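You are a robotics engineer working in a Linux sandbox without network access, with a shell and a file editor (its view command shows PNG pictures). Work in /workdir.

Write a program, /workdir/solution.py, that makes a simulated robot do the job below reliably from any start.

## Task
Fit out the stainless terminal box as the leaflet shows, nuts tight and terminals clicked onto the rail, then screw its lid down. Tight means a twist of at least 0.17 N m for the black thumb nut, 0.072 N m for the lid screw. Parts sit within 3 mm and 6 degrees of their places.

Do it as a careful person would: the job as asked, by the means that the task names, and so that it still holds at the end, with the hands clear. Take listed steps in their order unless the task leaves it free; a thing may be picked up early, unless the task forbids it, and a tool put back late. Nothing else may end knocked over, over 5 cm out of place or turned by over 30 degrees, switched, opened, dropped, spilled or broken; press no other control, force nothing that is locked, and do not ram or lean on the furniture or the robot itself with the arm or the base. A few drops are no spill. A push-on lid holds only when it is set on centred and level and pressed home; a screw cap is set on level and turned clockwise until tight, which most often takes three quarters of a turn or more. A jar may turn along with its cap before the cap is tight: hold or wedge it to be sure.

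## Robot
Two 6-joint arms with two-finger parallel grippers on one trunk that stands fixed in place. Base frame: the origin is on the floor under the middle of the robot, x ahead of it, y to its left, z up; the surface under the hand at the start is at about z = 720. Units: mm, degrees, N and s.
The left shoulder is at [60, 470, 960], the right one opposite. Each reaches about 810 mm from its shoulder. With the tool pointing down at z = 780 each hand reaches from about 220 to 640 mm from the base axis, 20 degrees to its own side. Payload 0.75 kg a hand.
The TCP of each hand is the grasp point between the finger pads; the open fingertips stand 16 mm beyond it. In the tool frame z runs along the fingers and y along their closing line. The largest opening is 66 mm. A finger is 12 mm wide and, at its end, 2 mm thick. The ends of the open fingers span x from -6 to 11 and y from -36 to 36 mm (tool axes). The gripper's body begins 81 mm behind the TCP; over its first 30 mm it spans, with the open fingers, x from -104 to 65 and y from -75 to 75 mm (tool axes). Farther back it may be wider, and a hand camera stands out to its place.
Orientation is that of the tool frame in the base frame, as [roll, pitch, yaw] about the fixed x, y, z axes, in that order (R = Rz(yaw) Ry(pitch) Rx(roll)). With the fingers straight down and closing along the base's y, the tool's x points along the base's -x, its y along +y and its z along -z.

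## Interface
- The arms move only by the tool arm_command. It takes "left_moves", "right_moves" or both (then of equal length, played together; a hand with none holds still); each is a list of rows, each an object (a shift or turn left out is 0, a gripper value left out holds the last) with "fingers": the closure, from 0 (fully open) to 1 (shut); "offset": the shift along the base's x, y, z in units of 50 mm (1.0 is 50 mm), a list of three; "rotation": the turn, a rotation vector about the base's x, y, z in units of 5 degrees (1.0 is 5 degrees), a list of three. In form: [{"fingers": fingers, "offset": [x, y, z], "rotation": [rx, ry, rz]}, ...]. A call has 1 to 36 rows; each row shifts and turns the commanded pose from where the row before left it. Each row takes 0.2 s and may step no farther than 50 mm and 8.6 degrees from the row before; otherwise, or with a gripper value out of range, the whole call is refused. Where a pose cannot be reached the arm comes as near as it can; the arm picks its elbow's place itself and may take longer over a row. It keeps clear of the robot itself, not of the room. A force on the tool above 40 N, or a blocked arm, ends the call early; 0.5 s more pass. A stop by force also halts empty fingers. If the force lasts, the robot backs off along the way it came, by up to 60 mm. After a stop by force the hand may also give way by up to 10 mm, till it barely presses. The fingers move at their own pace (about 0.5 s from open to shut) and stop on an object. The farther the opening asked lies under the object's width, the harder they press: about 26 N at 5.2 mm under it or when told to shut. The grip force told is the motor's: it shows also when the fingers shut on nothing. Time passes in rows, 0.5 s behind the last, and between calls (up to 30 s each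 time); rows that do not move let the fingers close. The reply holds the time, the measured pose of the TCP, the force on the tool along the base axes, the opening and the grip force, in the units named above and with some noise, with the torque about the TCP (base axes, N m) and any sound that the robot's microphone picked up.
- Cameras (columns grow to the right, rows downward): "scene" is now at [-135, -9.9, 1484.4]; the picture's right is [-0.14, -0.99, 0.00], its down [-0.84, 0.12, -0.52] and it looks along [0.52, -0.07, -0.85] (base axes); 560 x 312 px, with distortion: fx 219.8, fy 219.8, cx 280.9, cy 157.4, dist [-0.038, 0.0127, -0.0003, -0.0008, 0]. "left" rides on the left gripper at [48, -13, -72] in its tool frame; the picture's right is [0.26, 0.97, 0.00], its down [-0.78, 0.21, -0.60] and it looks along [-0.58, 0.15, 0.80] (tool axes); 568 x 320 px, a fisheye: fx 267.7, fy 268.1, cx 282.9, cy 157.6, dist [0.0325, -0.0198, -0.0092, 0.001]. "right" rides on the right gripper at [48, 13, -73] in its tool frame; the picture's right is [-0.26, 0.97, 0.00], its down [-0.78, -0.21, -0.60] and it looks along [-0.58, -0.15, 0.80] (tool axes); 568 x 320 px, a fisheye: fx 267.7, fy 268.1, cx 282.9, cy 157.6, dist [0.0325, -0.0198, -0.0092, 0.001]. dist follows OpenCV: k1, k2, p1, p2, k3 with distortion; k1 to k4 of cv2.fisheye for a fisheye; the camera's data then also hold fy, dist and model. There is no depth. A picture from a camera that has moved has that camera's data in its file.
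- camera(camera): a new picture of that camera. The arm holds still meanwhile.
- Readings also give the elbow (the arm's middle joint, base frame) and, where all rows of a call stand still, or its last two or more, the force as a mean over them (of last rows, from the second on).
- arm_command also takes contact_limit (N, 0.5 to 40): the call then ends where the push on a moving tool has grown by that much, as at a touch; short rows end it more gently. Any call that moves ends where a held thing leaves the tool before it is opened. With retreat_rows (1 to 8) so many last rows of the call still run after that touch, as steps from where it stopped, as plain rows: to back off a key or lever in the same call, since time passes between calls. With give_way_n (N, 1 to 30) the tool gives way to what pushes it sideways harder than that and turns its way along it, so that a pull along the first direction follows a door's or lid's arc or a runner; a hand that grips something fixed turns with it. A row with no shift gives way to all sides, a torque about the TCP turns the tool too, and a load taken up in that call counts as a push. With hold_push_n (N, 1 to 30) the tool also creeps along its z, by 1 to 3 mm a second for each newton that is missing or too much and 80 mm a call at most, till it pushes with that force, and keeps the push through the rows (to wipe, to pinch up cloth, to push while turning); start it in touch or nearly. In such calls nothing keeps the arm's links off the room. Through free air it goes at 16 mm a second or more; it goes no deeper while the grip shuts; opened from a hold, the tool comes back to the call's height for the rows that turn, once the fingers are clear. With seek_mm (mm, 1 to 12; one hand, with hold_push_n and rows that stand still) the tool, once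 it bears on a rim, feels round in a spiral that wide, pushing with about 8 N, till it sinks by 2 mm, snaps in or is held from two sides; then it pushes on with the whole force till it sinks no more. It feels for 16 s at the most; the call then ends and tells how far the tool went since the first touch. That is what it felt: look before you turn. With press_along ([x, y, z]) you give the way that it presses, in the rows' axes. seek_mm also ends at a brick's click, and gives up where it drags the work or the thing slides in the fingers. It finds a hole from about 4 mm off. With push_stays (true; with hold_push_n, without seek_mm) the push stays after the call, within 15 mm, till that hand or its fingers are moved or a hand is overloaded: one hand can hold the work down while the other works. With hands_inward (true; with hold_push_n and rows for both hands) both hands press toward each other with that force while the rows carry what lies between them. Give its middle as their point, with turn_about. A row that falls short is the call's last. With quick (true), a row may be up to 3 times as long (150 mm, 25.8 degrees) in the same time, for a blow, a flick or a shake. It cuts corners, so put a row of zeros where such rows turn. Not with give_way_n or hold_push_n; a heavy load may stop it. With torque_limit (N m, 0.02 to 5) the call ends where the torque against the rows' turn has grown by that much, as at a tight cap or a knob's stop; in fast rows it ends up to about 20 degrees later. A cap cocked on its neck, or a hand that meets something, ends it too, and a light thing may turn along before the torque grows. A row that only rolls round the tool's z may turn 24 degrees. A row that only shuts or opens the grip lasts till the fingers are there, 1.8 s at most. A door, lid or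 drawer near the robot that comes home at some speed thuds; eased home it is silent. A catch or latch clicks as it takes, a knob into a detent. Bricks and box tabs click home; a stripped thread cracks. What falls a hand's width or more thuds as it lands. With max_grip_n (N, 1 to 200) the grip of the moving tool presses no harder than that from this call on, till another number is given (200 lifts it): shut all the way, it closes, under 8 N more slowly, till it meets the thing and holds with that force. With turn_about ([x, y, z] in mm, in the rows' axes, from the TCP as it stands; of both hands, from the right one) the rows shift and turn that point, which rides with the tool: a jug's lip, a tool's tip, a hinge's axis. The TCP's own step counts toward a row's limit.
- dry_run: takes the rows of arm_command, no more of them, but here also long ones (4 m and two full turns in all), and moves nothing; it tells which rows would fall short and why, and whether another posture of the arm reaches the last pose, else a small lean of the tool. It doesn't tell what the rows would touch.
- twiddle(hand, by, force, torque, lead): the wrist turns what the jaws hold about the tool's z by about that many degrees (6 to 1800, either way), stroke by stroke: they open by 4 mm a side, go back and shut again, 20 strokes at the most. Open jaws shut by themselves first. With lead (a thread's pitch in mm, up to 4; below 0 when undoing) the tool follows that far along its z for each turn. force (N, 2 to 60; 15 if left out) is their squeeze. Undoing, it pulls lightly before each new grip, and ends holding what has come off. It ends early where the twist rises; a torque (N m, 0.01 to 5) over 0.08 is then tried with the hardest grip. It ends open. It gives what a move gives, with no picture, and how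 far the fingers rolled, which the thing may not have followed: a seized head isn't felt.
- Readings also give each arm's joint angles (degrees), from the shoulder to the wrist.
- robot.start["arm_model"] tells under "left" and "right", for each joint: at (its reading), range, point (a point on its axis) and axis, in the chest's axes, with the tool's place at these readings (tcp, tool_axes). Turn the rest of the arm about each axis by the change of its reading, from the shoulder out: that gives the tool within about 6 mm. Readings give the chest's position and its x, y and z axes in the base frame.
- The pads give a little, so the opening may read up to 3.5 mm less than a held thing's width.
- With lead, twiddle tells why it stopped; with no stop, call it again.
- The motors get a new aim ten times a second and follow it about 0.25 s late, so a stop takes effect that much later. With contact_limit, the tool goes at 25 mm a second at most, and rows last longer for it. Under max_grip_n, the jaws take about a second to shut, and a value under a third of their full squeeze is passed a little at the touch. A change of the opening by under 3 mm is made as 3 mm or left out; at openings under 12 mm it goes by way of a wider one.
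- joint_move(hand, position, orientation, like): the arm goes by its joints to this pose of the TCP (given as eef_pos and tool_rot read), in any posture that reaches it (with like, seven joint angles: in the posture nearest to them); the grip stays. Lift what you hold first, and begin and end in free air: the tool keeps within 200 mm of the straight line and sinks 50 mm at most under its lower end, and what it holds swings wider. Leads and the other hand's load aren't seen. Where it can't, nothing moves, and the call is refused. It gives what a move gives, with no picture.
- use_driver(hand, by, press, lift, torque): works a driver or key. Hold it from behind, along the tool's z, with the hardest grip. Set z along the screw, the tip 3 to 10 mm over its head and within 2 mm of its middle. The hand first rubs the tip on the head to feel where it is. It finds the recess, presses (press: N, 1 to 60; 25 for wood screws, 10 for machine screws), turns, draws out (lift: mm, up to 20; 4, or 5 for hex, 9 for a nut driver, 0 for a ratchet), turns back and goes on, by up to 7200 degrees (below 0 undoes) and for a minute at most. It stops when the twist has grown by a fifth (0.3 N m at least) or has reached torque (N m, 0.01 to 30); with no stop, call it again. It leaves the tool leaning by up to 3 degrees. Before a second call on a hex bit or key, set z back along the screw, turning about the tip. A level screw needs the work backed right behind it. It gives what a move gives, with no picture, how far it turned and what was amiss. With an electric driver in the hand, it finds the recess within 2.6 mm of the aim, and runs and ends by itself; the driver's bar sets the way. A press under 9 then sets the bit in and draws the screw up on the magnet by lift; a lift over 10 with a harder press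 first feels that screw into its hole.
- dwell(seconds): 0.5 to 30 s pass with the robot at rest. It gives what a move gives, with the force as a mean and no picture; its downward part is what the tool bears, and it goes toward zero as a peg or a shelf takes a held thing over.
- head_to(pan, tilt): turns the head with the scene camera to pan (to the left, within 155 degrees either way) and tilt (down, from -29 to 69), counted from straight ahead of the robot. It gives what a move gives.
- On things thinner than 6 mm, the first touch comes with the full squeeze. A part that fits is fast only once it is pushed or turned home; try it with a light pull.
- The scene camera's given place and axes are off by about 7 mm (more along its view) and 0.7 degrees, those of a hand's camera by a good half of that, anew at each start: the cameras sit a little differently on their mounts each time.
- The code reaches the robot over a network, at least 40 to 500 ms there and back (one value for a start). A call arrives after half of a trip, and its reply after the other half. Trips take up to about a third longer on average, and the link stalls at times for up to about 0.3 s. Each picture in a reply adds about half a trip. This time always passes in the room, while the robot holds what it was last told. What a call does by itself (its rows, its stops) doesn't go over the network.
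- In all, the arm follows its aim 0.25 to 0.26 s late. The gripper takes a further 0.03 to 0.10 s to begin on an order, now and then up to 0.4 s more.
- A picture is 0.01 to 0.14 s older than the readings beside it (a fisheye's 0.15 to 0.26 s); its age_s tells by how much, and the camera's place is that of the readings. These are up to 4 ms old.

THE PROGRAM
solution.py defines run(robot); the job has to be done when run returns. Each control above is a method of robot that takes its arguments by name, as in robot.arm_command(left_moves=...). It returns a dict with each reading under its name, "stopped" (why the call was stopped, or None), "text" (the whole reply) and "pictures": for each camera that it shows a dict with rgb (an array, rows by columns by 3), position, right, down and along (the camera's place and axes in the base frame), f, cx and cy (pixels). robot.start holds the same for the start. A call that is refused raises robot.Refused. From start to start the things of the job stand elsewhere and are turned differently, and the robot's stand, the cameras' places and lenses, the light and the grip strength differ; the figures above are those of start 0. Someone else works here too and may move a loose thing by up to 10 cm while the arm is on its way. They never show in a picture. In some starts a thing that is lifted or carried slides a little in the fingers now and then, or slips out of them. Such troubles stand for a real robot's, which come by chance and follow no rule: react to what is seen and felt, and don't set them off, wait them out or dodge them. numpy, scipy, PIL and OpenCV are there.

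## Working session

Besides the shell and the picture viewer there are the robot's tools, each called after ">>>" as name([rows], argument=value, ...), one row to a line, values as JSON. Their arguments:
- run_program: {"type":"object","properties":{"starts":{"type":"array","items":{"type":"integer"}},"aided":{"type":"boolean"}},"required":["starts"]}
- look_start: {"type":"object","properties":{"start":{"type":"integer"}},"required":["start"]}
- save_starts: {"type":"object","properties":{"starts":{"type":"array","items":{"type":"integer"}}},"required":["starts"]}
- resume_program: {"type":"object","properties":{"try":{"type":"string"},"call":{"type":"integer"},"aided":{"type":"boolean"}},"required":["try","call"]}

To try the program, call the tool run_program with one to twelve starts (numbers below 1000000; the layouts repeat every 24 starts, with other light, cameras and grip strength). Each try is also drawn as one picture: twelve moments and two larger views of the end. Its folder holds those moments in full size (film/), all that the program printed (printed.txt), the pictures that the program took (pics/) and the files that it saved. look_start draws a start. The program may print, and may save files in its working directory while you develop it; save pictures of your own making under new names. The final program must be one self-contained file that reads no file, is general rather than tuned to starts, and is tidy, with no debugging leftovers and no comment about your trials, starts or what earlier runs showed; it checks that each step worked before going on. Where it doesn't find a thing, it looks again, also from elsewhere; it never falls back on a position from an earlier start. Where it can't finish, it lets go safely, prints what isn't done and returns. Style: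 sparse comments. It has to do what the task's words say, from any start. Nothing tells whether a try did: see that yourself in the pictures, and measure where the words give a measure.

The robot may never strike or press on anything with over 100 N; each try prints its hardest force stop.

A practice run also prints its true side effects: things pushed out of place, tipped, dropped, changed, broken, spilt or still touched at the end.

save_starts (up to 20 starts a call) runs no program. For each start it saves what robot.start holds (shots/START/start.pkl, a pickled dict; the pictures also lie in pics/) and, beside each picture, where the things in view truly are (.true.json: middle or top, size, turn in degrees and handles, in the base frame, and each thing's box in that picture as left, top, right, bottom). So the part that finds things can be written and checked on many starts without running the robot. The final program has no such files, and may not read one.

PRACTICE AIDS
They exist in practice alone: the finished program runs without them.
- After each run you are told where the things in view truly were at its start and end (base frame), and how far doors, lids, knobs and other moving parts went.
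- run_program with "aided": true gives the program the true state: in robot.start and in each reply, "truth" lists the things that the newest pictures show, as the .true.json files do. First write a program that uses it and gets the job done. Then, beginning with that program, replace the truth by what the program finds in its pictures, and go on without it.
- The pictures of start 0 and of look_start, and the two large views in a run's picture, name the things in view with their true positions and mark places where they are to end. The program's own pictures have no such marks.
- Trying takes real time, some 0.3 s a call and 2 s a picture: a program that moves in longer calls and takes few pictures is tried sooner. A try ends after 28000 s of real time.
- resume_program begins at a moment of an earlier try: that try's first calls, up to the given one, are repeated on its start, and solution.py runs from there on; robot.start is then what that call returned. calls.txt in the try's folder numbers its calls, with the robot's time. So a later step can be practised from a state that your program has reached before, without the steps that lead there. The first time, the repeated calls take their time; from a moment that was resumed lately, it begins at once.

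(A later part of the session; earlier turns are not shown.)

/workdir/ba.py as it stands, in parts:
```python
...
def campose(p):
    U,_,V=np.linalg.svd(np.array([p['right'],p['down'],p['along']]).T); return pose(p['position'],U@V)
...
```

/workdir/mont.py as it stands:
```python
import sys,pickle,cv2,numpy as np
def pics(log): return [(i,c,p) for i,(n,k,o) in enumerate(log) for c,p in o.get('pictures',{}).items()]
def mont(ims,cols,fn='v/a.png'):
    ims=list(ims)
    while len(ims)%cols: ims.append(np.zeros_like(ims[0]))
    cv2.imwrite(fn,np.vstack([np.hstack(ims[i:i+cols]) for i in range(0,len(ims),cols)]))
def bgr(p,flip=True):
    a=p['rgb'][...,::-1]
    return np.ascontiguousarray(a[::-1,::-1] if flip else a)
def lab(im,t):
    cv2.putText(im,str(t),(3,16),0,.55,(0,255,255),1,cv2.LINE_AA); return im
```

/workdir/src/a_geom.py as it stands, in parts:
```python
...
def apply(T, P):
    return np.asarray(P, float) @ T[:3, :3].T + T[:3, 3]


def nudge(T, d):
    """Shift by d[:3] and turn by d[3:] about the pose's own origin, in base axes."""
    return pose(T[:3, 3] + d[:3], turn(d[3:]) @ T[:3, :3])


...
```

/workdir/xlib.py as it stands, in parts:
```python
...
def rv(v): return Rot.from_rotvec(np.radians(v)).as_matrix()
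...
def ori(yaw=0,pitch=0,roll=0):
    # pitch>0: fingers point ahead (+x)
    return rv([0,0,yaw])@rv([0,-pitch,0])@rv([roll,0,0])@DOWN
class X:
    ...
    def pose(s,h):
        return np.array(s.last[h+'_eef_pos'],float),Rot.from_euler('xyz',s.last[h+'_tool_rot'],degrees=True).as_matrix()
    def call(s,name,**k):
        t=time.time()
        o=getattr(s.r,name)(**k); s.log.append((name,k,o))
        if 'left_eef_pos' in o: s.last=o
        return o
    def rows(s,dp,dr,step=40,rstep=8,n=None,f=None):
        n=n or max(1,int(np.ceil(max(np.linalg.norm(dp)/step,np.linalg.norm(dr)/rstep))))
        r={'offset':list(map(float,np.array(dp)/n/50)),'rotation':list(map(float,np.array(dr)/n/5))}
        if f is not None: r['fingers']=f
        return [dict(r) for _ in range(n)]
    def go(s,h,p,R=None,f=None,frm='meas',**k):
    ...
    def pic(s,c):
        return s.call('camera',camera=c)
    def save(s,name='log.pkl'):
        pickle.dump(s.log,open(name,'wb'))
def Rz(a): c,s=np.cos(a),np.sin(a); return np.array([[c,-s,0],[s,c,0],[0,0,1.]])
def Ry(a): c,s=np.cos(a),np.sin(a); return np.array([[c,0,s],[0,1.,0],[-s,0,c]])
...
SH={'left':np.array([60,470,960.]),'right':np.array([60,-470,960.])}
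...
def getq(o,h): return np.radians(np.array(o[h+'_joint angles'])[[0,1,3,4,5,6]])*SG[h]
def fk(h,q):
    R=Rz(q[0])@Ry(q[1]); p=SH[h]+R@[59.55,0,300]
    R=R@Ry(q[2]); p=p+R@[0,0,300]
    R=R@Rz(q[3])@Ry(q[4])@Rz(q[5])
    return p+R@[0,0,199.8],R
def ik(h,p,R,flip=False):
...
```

View /workdir/v/a.png

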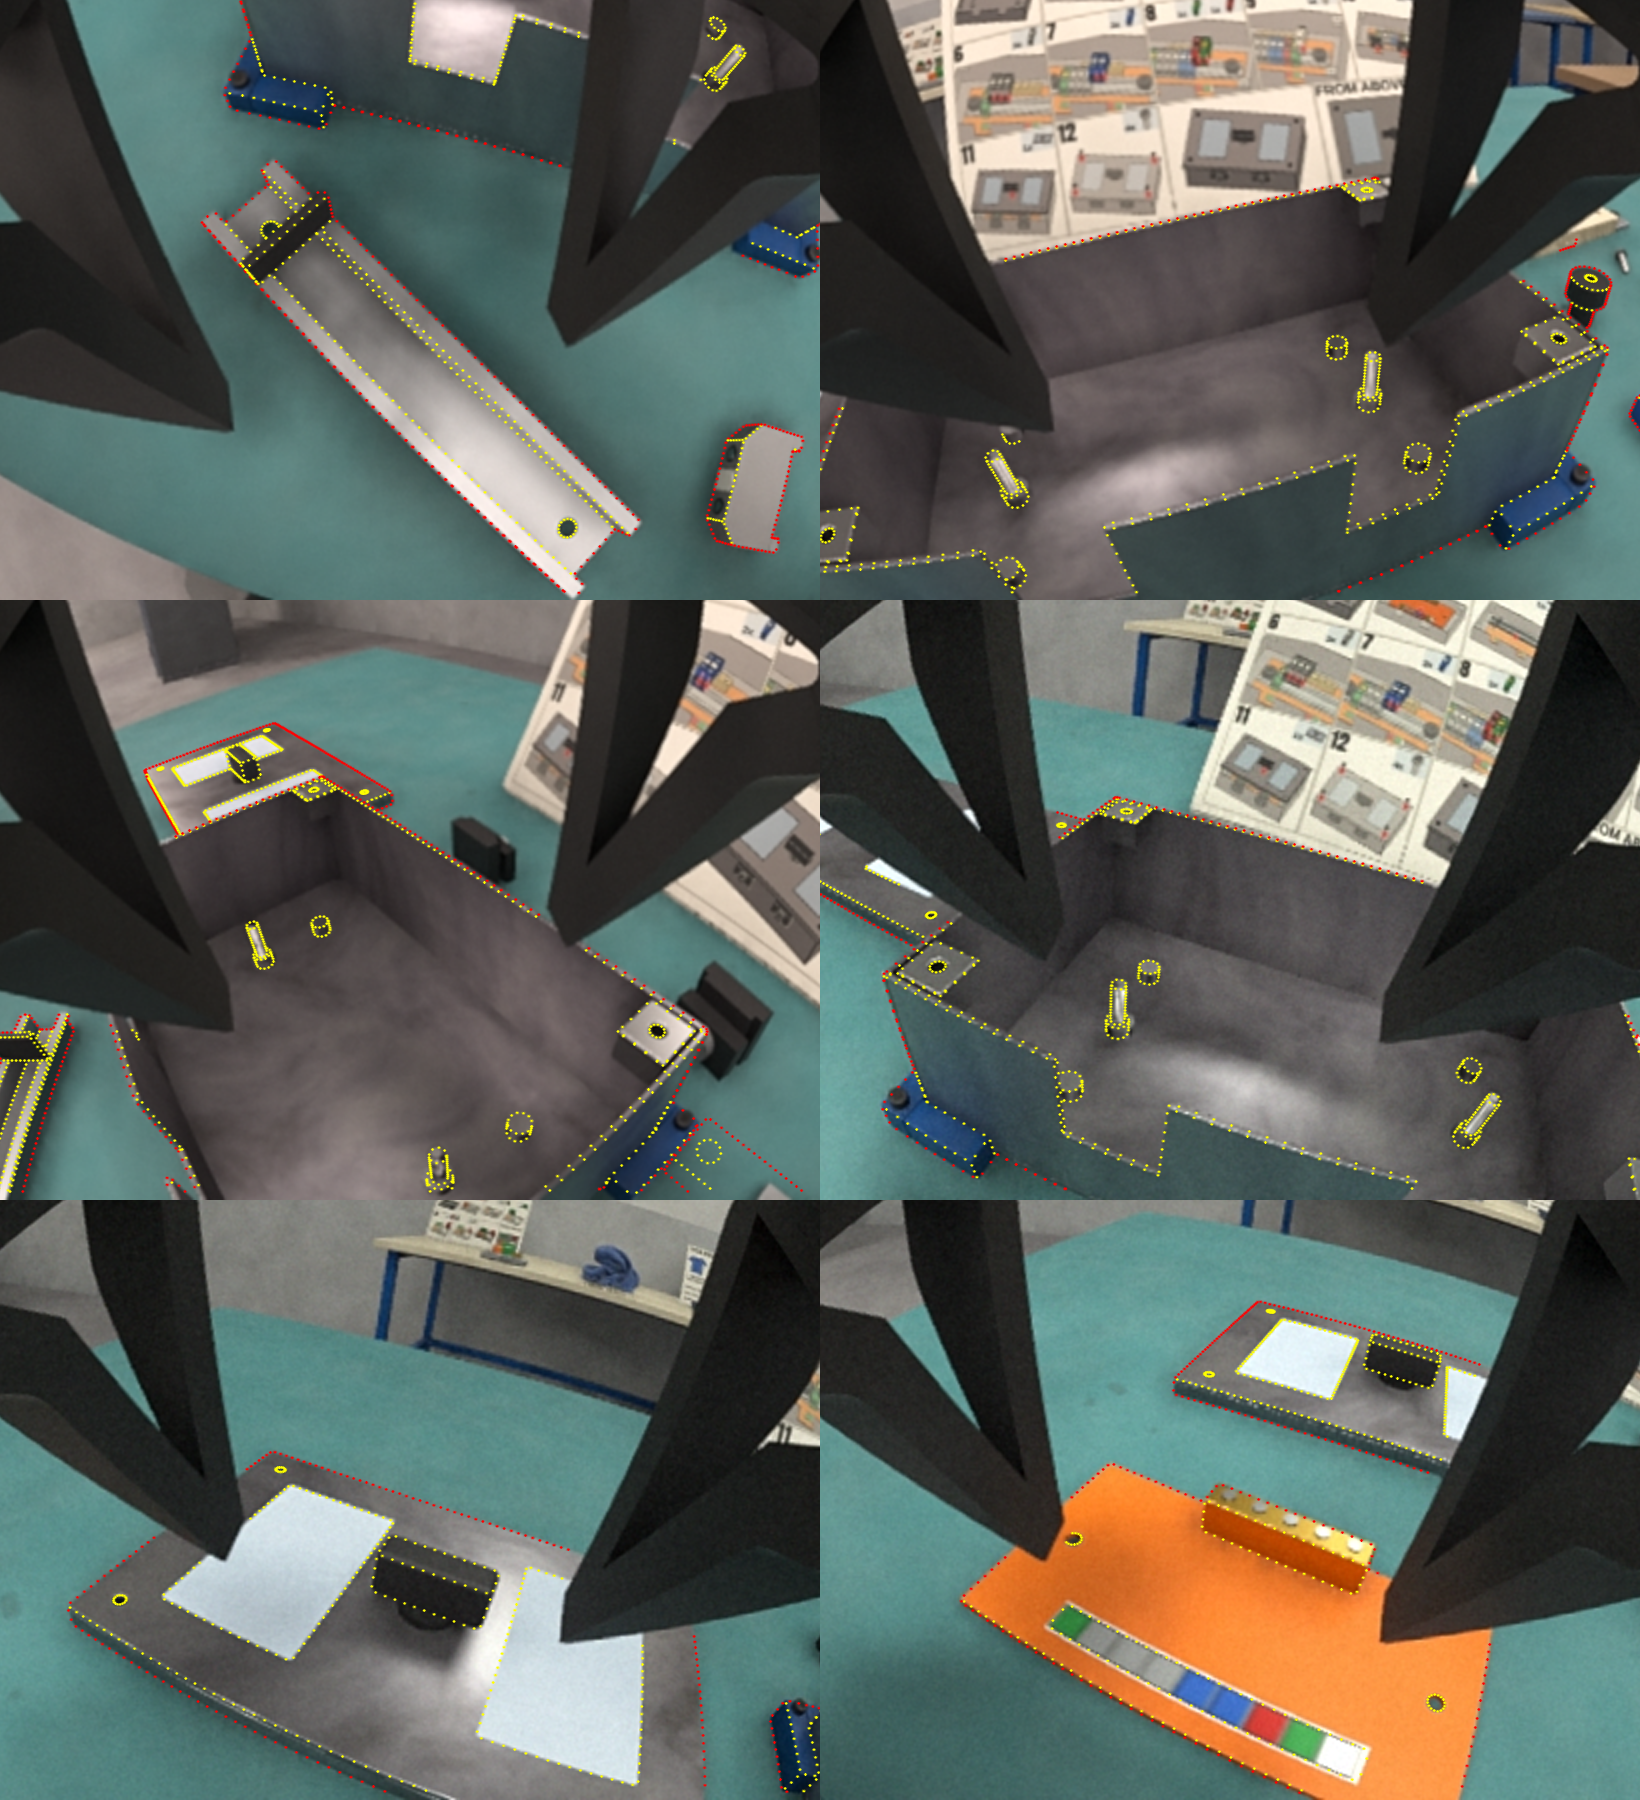

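```bash
cd /workdir; cat > t5.py <<'E'
from shapes0 import *
from mont import *
import xlib as X
from scipy.optimize import least_squares
L=pickle.load(open('runs/005_start0/log.pkl','rb'))
views,O,S=pickle.load(open('ba2.pkl','rb'))
def chain(h,q):
    R=X.Rz(q[0]); A=[EZ,R@EY]; P=[X.SH[h],X.SH[h]]
    R=R@X.Ry(q[1]); p=X.SH[h]+R@[59.55,0,300]; A.append(R@EY); P.append(p)
    R=R@X.Ry(q[2]); p=p+R@[0,0,300]; A.append(R@EZ); P.append(p)
    R=R@X.Rz(q[3]); A.append(R@EY); P.append(p)
    R=R@X.Ry(q[4]); A.append(R@EZ); P.append(p)
    R=R@X.Rz(q[5]); return np.array(A),np.array(P),pose(p+R@[0,0,199.8],R)
def grav(h,q):
    A,P,T=chain(h,q)
    ms=[(1,.8,P[1]*.3+P[2]*.7),(2,.74,P[2]*.45+P[3]*.55),(4,.3,apply(T,[0,0,-150])),(5,.6,apply(T,[-24,0,-100]))]
    return np.array([sum(m*9.81*A[j]@np.cross(c-P[j],-EZ)/1000 for k,m,c in ms if k>=j) for j in range(6)])
for c in('right','left'):
    D=[]
    for v in views:
        i=v['id'][0]
        if v['id'][1]!=c: continue
        o=L[max(i-1,0)][2]; q=X.getq(o,c); p=L[i][2]['pictures'][c]
        T=pose(o[c+'_eef_pos'],Rotation.from_euler('xyz',o[c+'_tool_rot'],degrees=True).as_matrix())
        qp=X.getq([l for l in L[:max(i-2,1)] if l[0]!='camera'][-1][2],c)
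        D.append((i,q,campose(p),v['C'],grav(c,q),np.sign(q-qp),T))
    print('fk check',np.array([gap(chain(c,d[1])[2],d[6]) for d in D]).std(0), 'mount',np.array([(inv(d[6])@d[2])[:3,3] for d in D]).std(0))
    def pred(x,d,mode):
        dq=x[:6]+(x[12:18]*d[4] if mode>0 else 0)+(x[18:24]*d[5] if mode>1 else 0)
        return (nudge(np.eye(4),x[24:30]) if mode>2 else np.eye(4))@chain(c,d[1]+np.radians(dq))[2]@nudge(np.eye(4),x[6:12])@inv(chain(c,d[1])[2])@d[2]
    sig=np.r_[[3]*6,[3]*3,[.5]*3,[3]*6,[1]*6,[3]*3,[.5]*3]
    for mode in range(4):
        s=least_squares(lambda x:np.concatenate([gap(pred(x,d,mode),d[3])/[.7,.7,.7,.2,.2,.2] for d in D]+[x/sig]),np.zeros(30),loss='soft_l1')
        E=np.array([gap(d[3],pred(s.x,d,mode)) for d in D])
        print(c,mode,'mad',1.48*np.median(abs(E),axis=0)); print(s.x.reshape(5,6)[:mode+2])
        if mode==1:
            for d,e in zip(D,E): print('  ',d[0],e,np.degrees(d[1]).round(),d[4][1:],d[5].astype(int))
E
python3 t5.py
```

```text
fk check [0.18 0.28 0.23 0.06 0.04 0.04] mount [0.31 0.14 0.13]
right 0 mad [1.1  0.58 0.28 0.13 0.11 0.07]
[[-1.56 -0.39  0.67  3.95 -0.58 -3.04]
 [ 0.2   1.61 -1.26  0.07  0.22 -0.06]]
right 1 mad [0.85 0.59 0.33 0.08 0.15 0.08]
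[[-1.56 -0.4   0.56  3.96 -0.59 -3.05]
 [ 0.06  1.61 -1.3   0.07  0.18 -0.06]
 [-0.   -0.    0.05  0.16  0.26 -0.39]]
   0 [ 0.99  0.53  1.71  0.    0.1  -0.05] [40.  6. 89.  0. 87. 40.] [ 5.84  3.93  0.09  0.09 -0.  ] [0 0 0 0 0 0]
   7 [ 0.07 -0.2  -0.   -0.04  0.09  0.06] [28. 37. 95. 10. 66. 22.] [ 7.68  2.79 -0.05 -0.1   0.  ] [ 0  1  1  1 -1 -1]
   10 [-0.02 -0.81 -0.16  0.06  0.01  0.03] [ 43.  22. 130. -45.  19.  84.] [ 5.72  2.1   0.12  0.04 -0.  ] [ 1 -1  1 -1 -1  1]
   13 [ 0.37 -0.73 -0.5   0.12  0.03  0.06] [ 22.  22. 126.  41.  28. -94.] [ 5.87  2.21 -0.18 -0.05  0.  ] [-1  1 -1  1  1 -1]
   16 [ 0.16 -0.25 -0.06  0.1  -0.03  0.  ] [ 43.  33. 104. -17.  52. 124.] [ 7.04  2.47  0.2  -0.21 -0.01] [ 1  1 -1 -1  1  1]
   19 [ 0.27 -0.81 -0.38  0.09 -0.09  0.02] [ 35.  35.  98.  -3.  61. 175.] [ 7.28  2.48  0.04 -0.32  0.  ] [-1  1 -1  1  1  1]
   24 [ 0.57 -0.43  0.15  0.15  0.03  0.06] [14. 50. 69.  5. 80. 12.] [ 9.02  3.26 -0.02 -0.11  0.  ] [ 0  1  1 -1 -1 -1]
   27 [ 0.96 -0.07  0.3   0.22  0.19 -0.01] [ 21.  28. 117. -23.  17.  39.] [ 6.77  2.56  0.07  0.29 -0.  ] [ 1 -1  1 -1 -1  1]
   30 [ 0.45  0.34 -0.43  0.25 -0.04  0.1 ] [ 10.  34. 103.  31.  43. -97.] [ 7.37  2.71 -0.26 -0.07  0.  ] [-1  1 -1  1  1 -1]
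   35 [ 0.31  0.31  0.08 -0.05  0.1   0.02] [23. 48. 71.  6. 81. 19.] [ 8.93  3.24 -0.03 -0.12 -0.  ] [ 1  1 -1 -1  1  1]
   38 [ 0.83  0.06  0.06  0.14  0.12 -0.13] [ 33.  27. 114. -28.  24.  57.] [ 6.81  2.7   0.13  0.2  -0.  ] [ 1 -1  1 -1 -1  1]
   41 [ 0.54 -0.39 -0.43  0.19 -0.05  0.1 ] [ 15.  30. 107.  32.  40. -88.] [ 7.13  2.78 -0.25 -0.02  0.01] [-1  1 -1  1  1 -1]
   46 [-0.89  0.42  0.14  0.06 -0.19 -0.07] [ 22.  49.  58.  14.  65. -63.] [ 9.6   3.85 -0.26  0.15 -0.  ] [ 1  1  1  1 -1 -1]
   51 [-1.41 -0.4  -0.29 -0.21 -0.09  0.02] [59. 55. 49. 10. 92. 29.] [ 9.69  3.63 -0.06 -0.1   0.  ] [-1  1  1  1 -1 -1]
   54 [-1.76 -1.46 -0.54  0.03 -0.25  0.07] [ 75.  47.  71. -21.  70. 114.] [ 8.92  3.29  0.33 -0.17 -0.  ] [ 1 -1  1 -1 -1  1]
   59 [-0.91 -0.84  0.09 -0.02 -0.12  0.02] [ 64.  24. 112.  -3.  23.   6.] [6.89 3.06 0.02 0.39 0.  ] [ 1  1  1 -1 -1  1]
   62 [-1.06 -1.06  0.22  0.   -0.22 -0.09] [  54.   41.   79.   12.   63. -101.] [ 8.52  3.28 -0.24 -0.07  0.  ] [-1  1 -1  1  1 -1]
   67 [-1.07  0.01 -0.01  0.04 -0.17 -0.07] [ 60.  36.  82. -28.  52.  76.] [8.47 3.62 0.34 0.12 0.  ] [ 1  1  1 -1 -1  1]
   72 [-0.54 -0.35  0.56  0.05 -0.14 -0.02] [ 38.  31.  85.  10.  52. -38.] [ 8.2   3.74 -0.16  0.26 -0.  ] [ 0  1  1 -1 -1 -1]
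right 2 mad [0.9  0.55 0.25 0.11 0.15 0.07]
[[-1.56 -0.39  0.59  3.95 -0.59 -3.04]
 [-0.1   1.65 -1.27  0.05  0.17 -0.06]
 [-0.   -0.    0.04  0.03  0.18 -0.29]
 [ 0.03 -0.    0.02 -0.03 -0.02  0.04]]
right 3 mad [0.25 0.34 0.18 0.06 0.09 0.08]
[[-1.7   0.36  0.38  3.98 -0.55 -2.78]
 [ 0.08  1.87 -1.53  0.14  0.26 -0.06]
 [-0.   -0.01 -0.03  0.11  0.14 -0.31]
 [ 0.    0.01  0.02  0.   -0.01  0.01]
 [ 1.78  0.48  2.06  0.25 -0.32  0.43]]
fk check [0.24 0.2  0.3  0.05 0.04 0.04] mount [0.41 0.28 0.18]
left 0 mad [0.74 0.89 0.73 0.18 0.11 0.07]
[[ 1.27  0.15 -0.55 -2.79  1.47 -2.92]
 [-0.56  1.79 -3.05 -0.1  -0.14 -0.06]]
left 1 mad [0.79 0.89 0.46 0.16 0.1  0.06]
[[ 1.27  0.5  -0.44 -2.8   1.47 -2.9 ]
 [-0.49  1.98 -3.55 -0.13 -0.13 -0.06]
 [-0.   -0.03 -0.06 -0.15 -0.14 -0.07]]
   0 [ 0.25  1.26  0.75  0.14 -0.02  0.07] [-54.  27.  60.  -0.  94. -54.] [ 8.01  3.91 -0.11  0.07  0.  ] [0 0 0 0 0 0]
   78 [-0.51 -0.03  1.1  -0.08  0.09  0.03] [-64.  50.  56.  25.  64. -73.] [ 9.66  3.9  -0.38  0.14 -0.  ] [-1 -1  1  1 -1 -1]
   83 [-1.16 -0.18 -0.26 -0.06  0.01 -0.02] [-44.  41.  68.  -8.  58.  29.] [9.14 3.95 0.14 0.29 0.  ] [ 0  1  1  1 -1  1]
   88 [ 0.21  0.24  0.24 -0.27  0.06 -0.18] [-36.  21. 113.  32.  29. -62.] [ 6.64  3.15 -0.19  0.22 -0.  ] [ 1  1  1  1 -1 -1]
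   93 [-0.29 -1.   -0.68 -0.06  0.07  0.05] [ -7.  27. 102. -33.  43.  86.] [7.27 3.18 0.3  0.04 0.  ] [-1  1  1 -1 -1  1]
   98 [ 0.63 -1.41 -0.39  0.08  0.1  -0.02] [ -34.   51.   54.   10.   79. -106.] [ 9.47  3.65 -0.25 -0.09  0.  ] [ 0 -1  1 -1 -1 -1]
   103 [ 0.76  0.61 -0.25  0.24  0.12 -0.12] [-28.  20. 110. -10.  67. -22.] [ 6.29  2.85  0.05 -0.1  -0.  ] [ 1  1  1  1 -1  1]
   108 [ 0.56  1.46  0.25 -0.23 -0.08 -0.01] [-49.   2. 142.  26.  27. -72.] [ 4.01  2.46 -0.15  0.11 -0.  ] [-1  1  1  1 -1 -1]
   113 [-0.    0.28 -0.15 -0.05 -0.    0.02] [-10.   4. 148. -58.  26. 113.] [ 3.72  2.04  0.18 -0.17  0.  ] [ 1  1  1 -1 -1  1]
   118 [ 0.59  0.59 -0.37 -0.23 -0.05 -0.1 ] [-21.  18. 115. -10.  53. 135.] [ 5.85  2.64  0.15 -0.18  0.  ] [-1  1  1  1 -1  1]
left 2 mad [0.71 0.79 0.4  0.14 0.1  0.07]
[[ 1.28  0.46 -0.63 -2.8   1.73 -2.91]
 [-0.59  1.9  -3.64 -0.12 -0.14 -0.06]
 [ 0.   -0.03 -0.04 -0.14 -0.23 -0.04]
 [ 0.03  0.03  0.14  0.03  0.3   0.02]]
left 3 mad [0.34 0.29 0.19 0.04 0.06 0.06]
[[ 0.84 -0.31 -0.09 -2.65  1.41 -3.37]
 [-0.52  1.74 -3.74 -0.31 -0.16 -0.06]
 [ 0.    0.01 -0.04 -0.29 -0.17  0.03]
 [ 0.01  0.02  0.07  0.01  0.08  0.03]
 [ 0.07 -0.36  0.35 -0.14  0.2  -0.  ]]
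```

View /workdir/runs/005_start0/film.png

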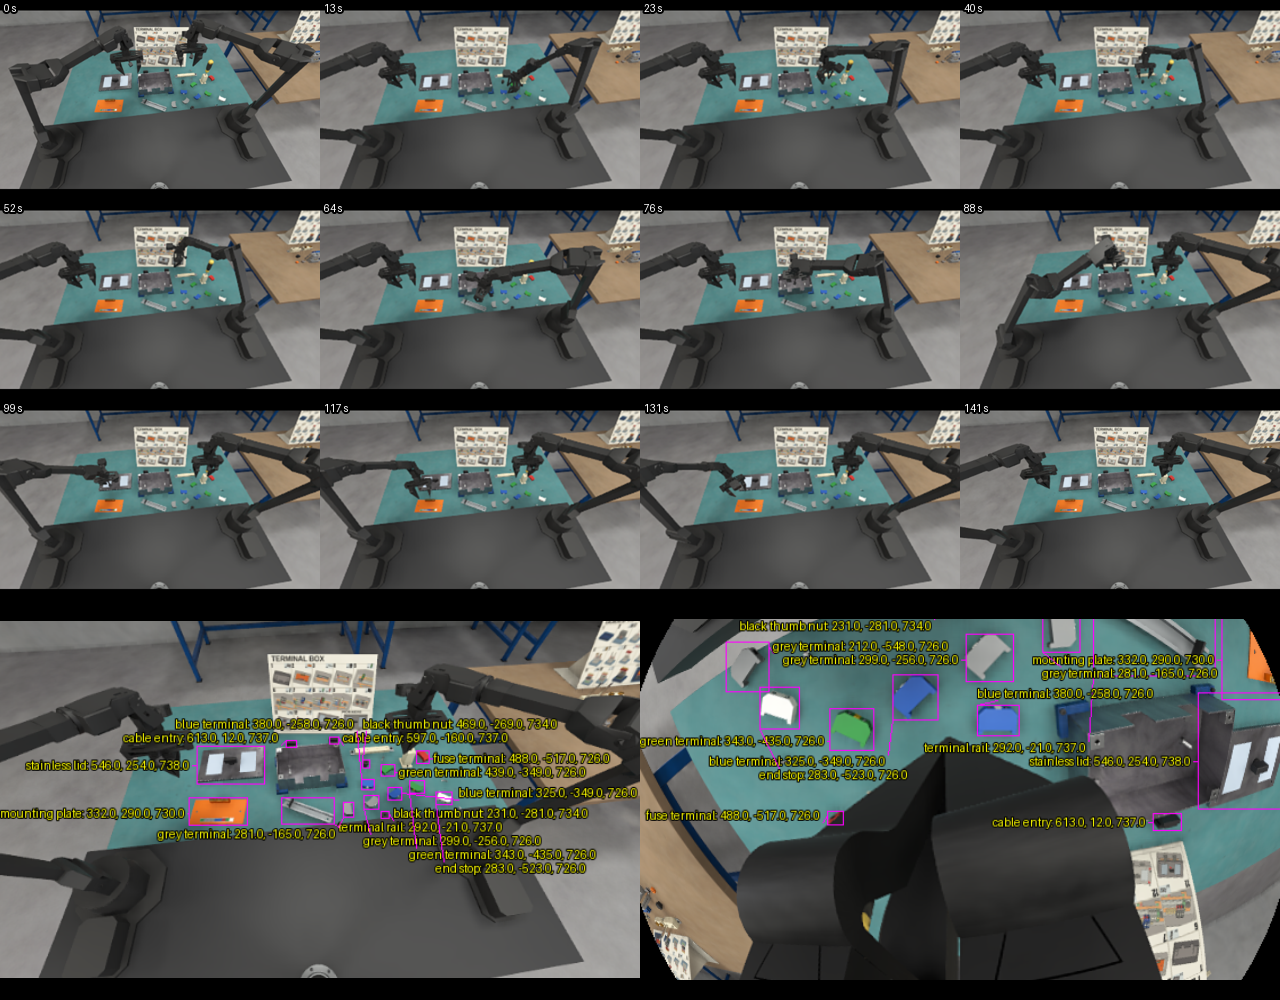

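```bash
cd /workdir
cat > t6.py <<'E'
from xlib import *
L=pickle.load(open('runs/005_start0/log.pkl','rb'))
x=X(type('R',(),{'start':L[0][2]}))
cmd={h:list(x.pose(h)) for h in('left','right')}
for n,k,o in L[1:70]:
    if n!='arm_command': continue
    h='right'
    if h+'_moves' not in k: continue
    q0=ik(h,*cmd[h])
    for r in k[h+'_moves']:
        cmd[h][0]=cmd[h][0]+np.array(r.get('offset',[0,0,0]))*50; cmd[h][1]=rv(np.array(r.get('rotation',[0,0,0]))*5)@cmd[h][1]
    x.last=o; p,R=x.pose(h); qc=ik(h,*cmd[h]); qm=ik(h,p,R)
    print(len(k[h+'_moves']),p-cmd[h][0],np.degrees(qm-qc),np.degrees(qc-q0).round(),o[h+'_ft_force'],o['time'])
E
python3 t6.py
```

```text
2 [ 2.5  0.4 -0.1] [-0.21  0.42 -0.48 -0.07  0.13 -0.29] [ 6. -7. 15.  0. -8.  6.] [4.3, 3.8, 0.9] 2.8
1 [ 1.7 -0.2 -1.3] [-0.14  0.33 -0.14 -0.14 -0.05 -0.21] [0. 0. 0. 0. 0. 0.] [4.2, 3.4, 0.6] 3.5
3 [-2.02 -2.1  -0.1 ] [-0.03 -0.56  0.84 -0.21 -0.28  0.45] [-18.  20. -25.  10.  22. -17.] [-5.4, -2.2, -2.3] 4.7
6 [-0.13  0.    6.25] [ 0.   -1.    0.34 -0.01  0.31  0.48] [ -0.  19.  16.   1. -34.  -7.] [1.1, 1.0, 1.9] 6.5
1 [-0.23  0.1   4.65] [-0.   -0.89  0.49  0.07 -0.08  0.41] [0. 0. 0. 0. 0. 0.] [0.7, 0.5, 2.0] 7.2
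5 [-1.35 -4.49 -0.83] [-0.46 -0.22  0.72 -0.39 -0.36  0.14] [ 15. -15.  35. -54. -47.  61.] [3.8, 2.3, -3.9] 9.1
1 [-1.55 -4.79 -0.83] [-0.41 -0.25  0.83 -0.88 -0.38  0.47] [0. 0. 0. 0. 0. 0.] [3.4, 2.8, -2.1] 9.9
10 [-6.82 -0.74  2.29] [-0.36 -0.5   0.35 -0.04  2.08 -0.08] [ -21.    1.   -3.   85.    7. -177.] [-3.5, -0.4, 2.0] 12.7
1 [-6.52 -0.74  2.39] [-0.36 -0.51  0.33 -0.07  2.04 -0.14] [0. 0. 0. 0. 0. 0.] [-2.4, 0.0, 1.1] 13.5
19 [-4.46 -3.19  0.54] [ 0.54 -0.35  0.86 -1.05  0.43  0.24] [ 20.  10. -22. -57.  25. 218.] [-3.9, -3.4, 2.3] 17.9
1 [-4.66 -2.89  0.44] [ 0.58 -0.31  0.8  -0.99  0.5   0.43] [0. 0. 0. 0. 0. 0.] [-3.6, -3.2, 1.7] 18.7
18 [-12.59  11.37  -1.34] [  7.51   4.43  -7.45 -12.96  11.91 303.6 ] [ -15.   -2.    2.   26.   -3. -252.] [-3.1, -2.0, 0.1] 21.4
1 [-12.59  11.47  -1.34] [  7.52   4.44  -7.47 -12.96  11.92 303.61] [0. 0. 0. 0. 0. 0.] [-2.7, -0.9, 2.0] 22.1
3 [-13.29  10.97 -11.74] [  7.51   6.61  -7.25 -11.03  10.81 300.53] [  0. -12.  -4.  -2.  15.   3.] [-1.1, 0.4, -3.3] 23.4
18 [-11.2   13.17  -3.64] [ -0.95 -13.12  22.45   6.95 -20.13 -69.49] [-13.  38. -64. -10.  55. 209.] [-8.6, -2.1, 0.1] 27.7
3 [-8.12 13.47  2.01] [ -1.01 -11.07  18.69   6.76 -18.85 -71.8 ] [  0.   4.  13.  -0. -20.   1.] [1.3, 1.3, 2.1] 28.9
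1 [-8.12 13.37  1.41] [ -1.02 -11.02  18.7    6.76 -18.92 -71.82] [0. 0. 0. 0. 0. 0.] [1.3, 0.8, 1.8] 29.7
5 [-9.24 21.28 -2.87] [  0.3   -3.74  10.42  -0.46 -19.41 -71.11] [  6. -28.  55. -19. -62.  25.] [6.3, 7.6, -1.3] 31.3
1 [-10.04  20.88  -2.97] [  0.41  -3.87  10.89  -2.17 -19.93 -69.24] [0. 0. 0. 0. 0. 0.] [4.4, 6.3, -0.2] 32.1
10 [-25.91  65.42   2.25] [  2.88   2.41  -3.44  17.49  12.36 -87.46] [ -13.   -1.    1.   34.   -6. -119.] [-9.0, 7.2, 2.2] 34.7
1 [-25.51  65.02   2.05] [  2.84   2.55  -3.7   17.23  12.63 -87.45] [0. 0. 0. 0. 0. 0.] [-8.1, 8.4, 2.2] 35.5
3 [-43.11  47.62 -59.85] [  0.62  10.6   -2.17  16.08  10.45 -83.62] [  0. -12.  -3.  -4.  15.   5.] [6.5, 13.4, -29.7] 36.7Traceback (most recent call last):
  File "/workdir/t6.py", line 13, in <module>
    print(len(k[h+'_moves']),p-cmd[h][0],np.degrees(qm-qc),np.degrees(qc-q0).round(),o[h+'_ft_force'],o['time'])
                                                    ~~^~~
TypeError: unsupported operand type(s) for -: 'float' and 'NoneType'
```

```bash
cd /workdir; grep -n "right go" runs/005_start0/printed.txt | sed -n 10,16p; cat > solution.py <<'E'
import sys; sys.path.insert(0,'/workdir')
from xlib import *
def run(robot):
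    x=X(robot); t0=time.time()
    x.go('left',[330,200,980],ori(0),frm='cmd')
    x.go('right',[330,-200,980],ori(0),frm='cmd')
    x.go('right',[330,-130,930],ori(90,40),frm='cmd')
    for yaw in (0,45,90,-45,-90):
        x.go('left',[330,80,880],ori(yaw),frm='cmd'); x.call('dwell',seconds=.5); x.pic('right')
    x.go('right',[330,-30,890],ori(90,40),frm='cmd')
    for yaw in (-90,0,90):
        x.go('left',[330,80,890],ori(yaw),frm='cmd'); x.call('dwell',seconds=.5); x.pic('right')
    x.go('left',[330,250,980],ori(0),frm='cmd')
    print('T',time.time()-t0,x.last['time'])
    h='right'
    x.go(h,[430,-150,900],ori(0),frm='cmd')
    x.go(h,[430,-150,850],ori(0),frm='cmd')
    for i in range(4): x.call('dwell',seconds=.5); print(x.last['time'],x.pose(h)[0],x.last['right_tool_rot'],x.last['right_ft_force'])
    x.call('dwell',seconds=5); print(x.last['time'],x.pose(h)[0],x.last['right_tool_rot'],x.last['right_ft_force'])
    rng=np.random.default_rng(1)
    lag={1:np.radians([.45,.8,.4,.8,.4,.4]),-1:-np.radians([.45,.4,.8,.8,.4,.4])}
    for i in range(14):
        tp=np.array([430,-150,850])+rng.normal(size=3)*3; tR=rv(rng.normal(size=3))@ori(0); qt=ik(h,tp,tR)
        for k in range(3):
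            q=ik(h,*x.pose(h)); d=qt-q
            s=np.sign(d)*(abs(d)>np.radians([.03,.03,.03,.15,.1,.15]))
            qc=np.where(s>0,qt+lag[1],np.where(s<0,qt+lag[-1],q+(lag[1]+lag[-1])/2))
            p,R=fk(h,qc); p0,R0=x.cmd[h]
            x.call('arm_command',right_moves=x.rows(p-p0,Rot.from_matrix(R@R0.T).as_rotvec(degrees=True))+[{}]*(i%2)); x.cmd[h]=(p,R)
            q1=ik(h,*x.pose(h))
            for j in range(6):
                if s[j] and (q1[j]-q[j])*s[j]>np.radians(.1): lag[int(s[j])][j]+=.6*(qc[j]-q1[j]-lag[int(s[j])][j])
                elif s[j] and (qt[j]-q1[j])*s[j]>0: lag[int(s[j])][j]+=.6*(qt[j]-q1[j])
            print('S',i,k,x.pose(h)[0]-tp,'want',np.degrees(d),'got',np.degrees(q1-q),'lag',np.degrees(qc-q1))
    print('T',time.time()-t0,x.last['time'])
    x.save()
E
```

```text
16:right go [ 505.62 -346.5   870.  ] err [2.08 2.2  8.1 ] [-0.36  3.4  -0.35] F [-8.6, -2.1, 0.1] None [] t 27.7
17:right go [ 505.62 -346.5   771.35] err [3.08 0.3  5.65] [ 0.09 -0.5   0.07] F [1.3, 1.3, 2.1] None [] t 28.9
19:right go [ 472.52 -346.5   765.58] err [-1.12  7.9  -4.28] [-0.29  0.39  2.2 ] F [6.3, 7.6, -1.3] None [] t 31.3
21:right go [ 491.27 -371.85  765.58] err [-15.87  44.55   5.22] [1.12 1.45 4.19] F [-9.0, 7.2, 2.2] None [] t 34.7
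23:right go [ 475.8 -327.7  870. ] err [-17.6 -17.4 -61.9] [-0.74  8.69 -2.55] F [6.5, 13.4, -29.7] None [] t 36.7
24:right go [ 477.18 -266.98  870.  ] err [-16.78 -78.12 -57.8 ] [ 34.25 -23.56  70.95] F [-2.0, 2.1, 3.9] stopped in row 2 (right hand): the arm was blocked (hand on something outside); the commanded pose is now the measured one [] t 37.7
25:right go [ 477.18 -266.98  787.31] err [-1.68 -6.62 -4.11] [-0.94  0.49  1.75] F [-7.9, -2.9, 0.9] None [] t 40.5
```

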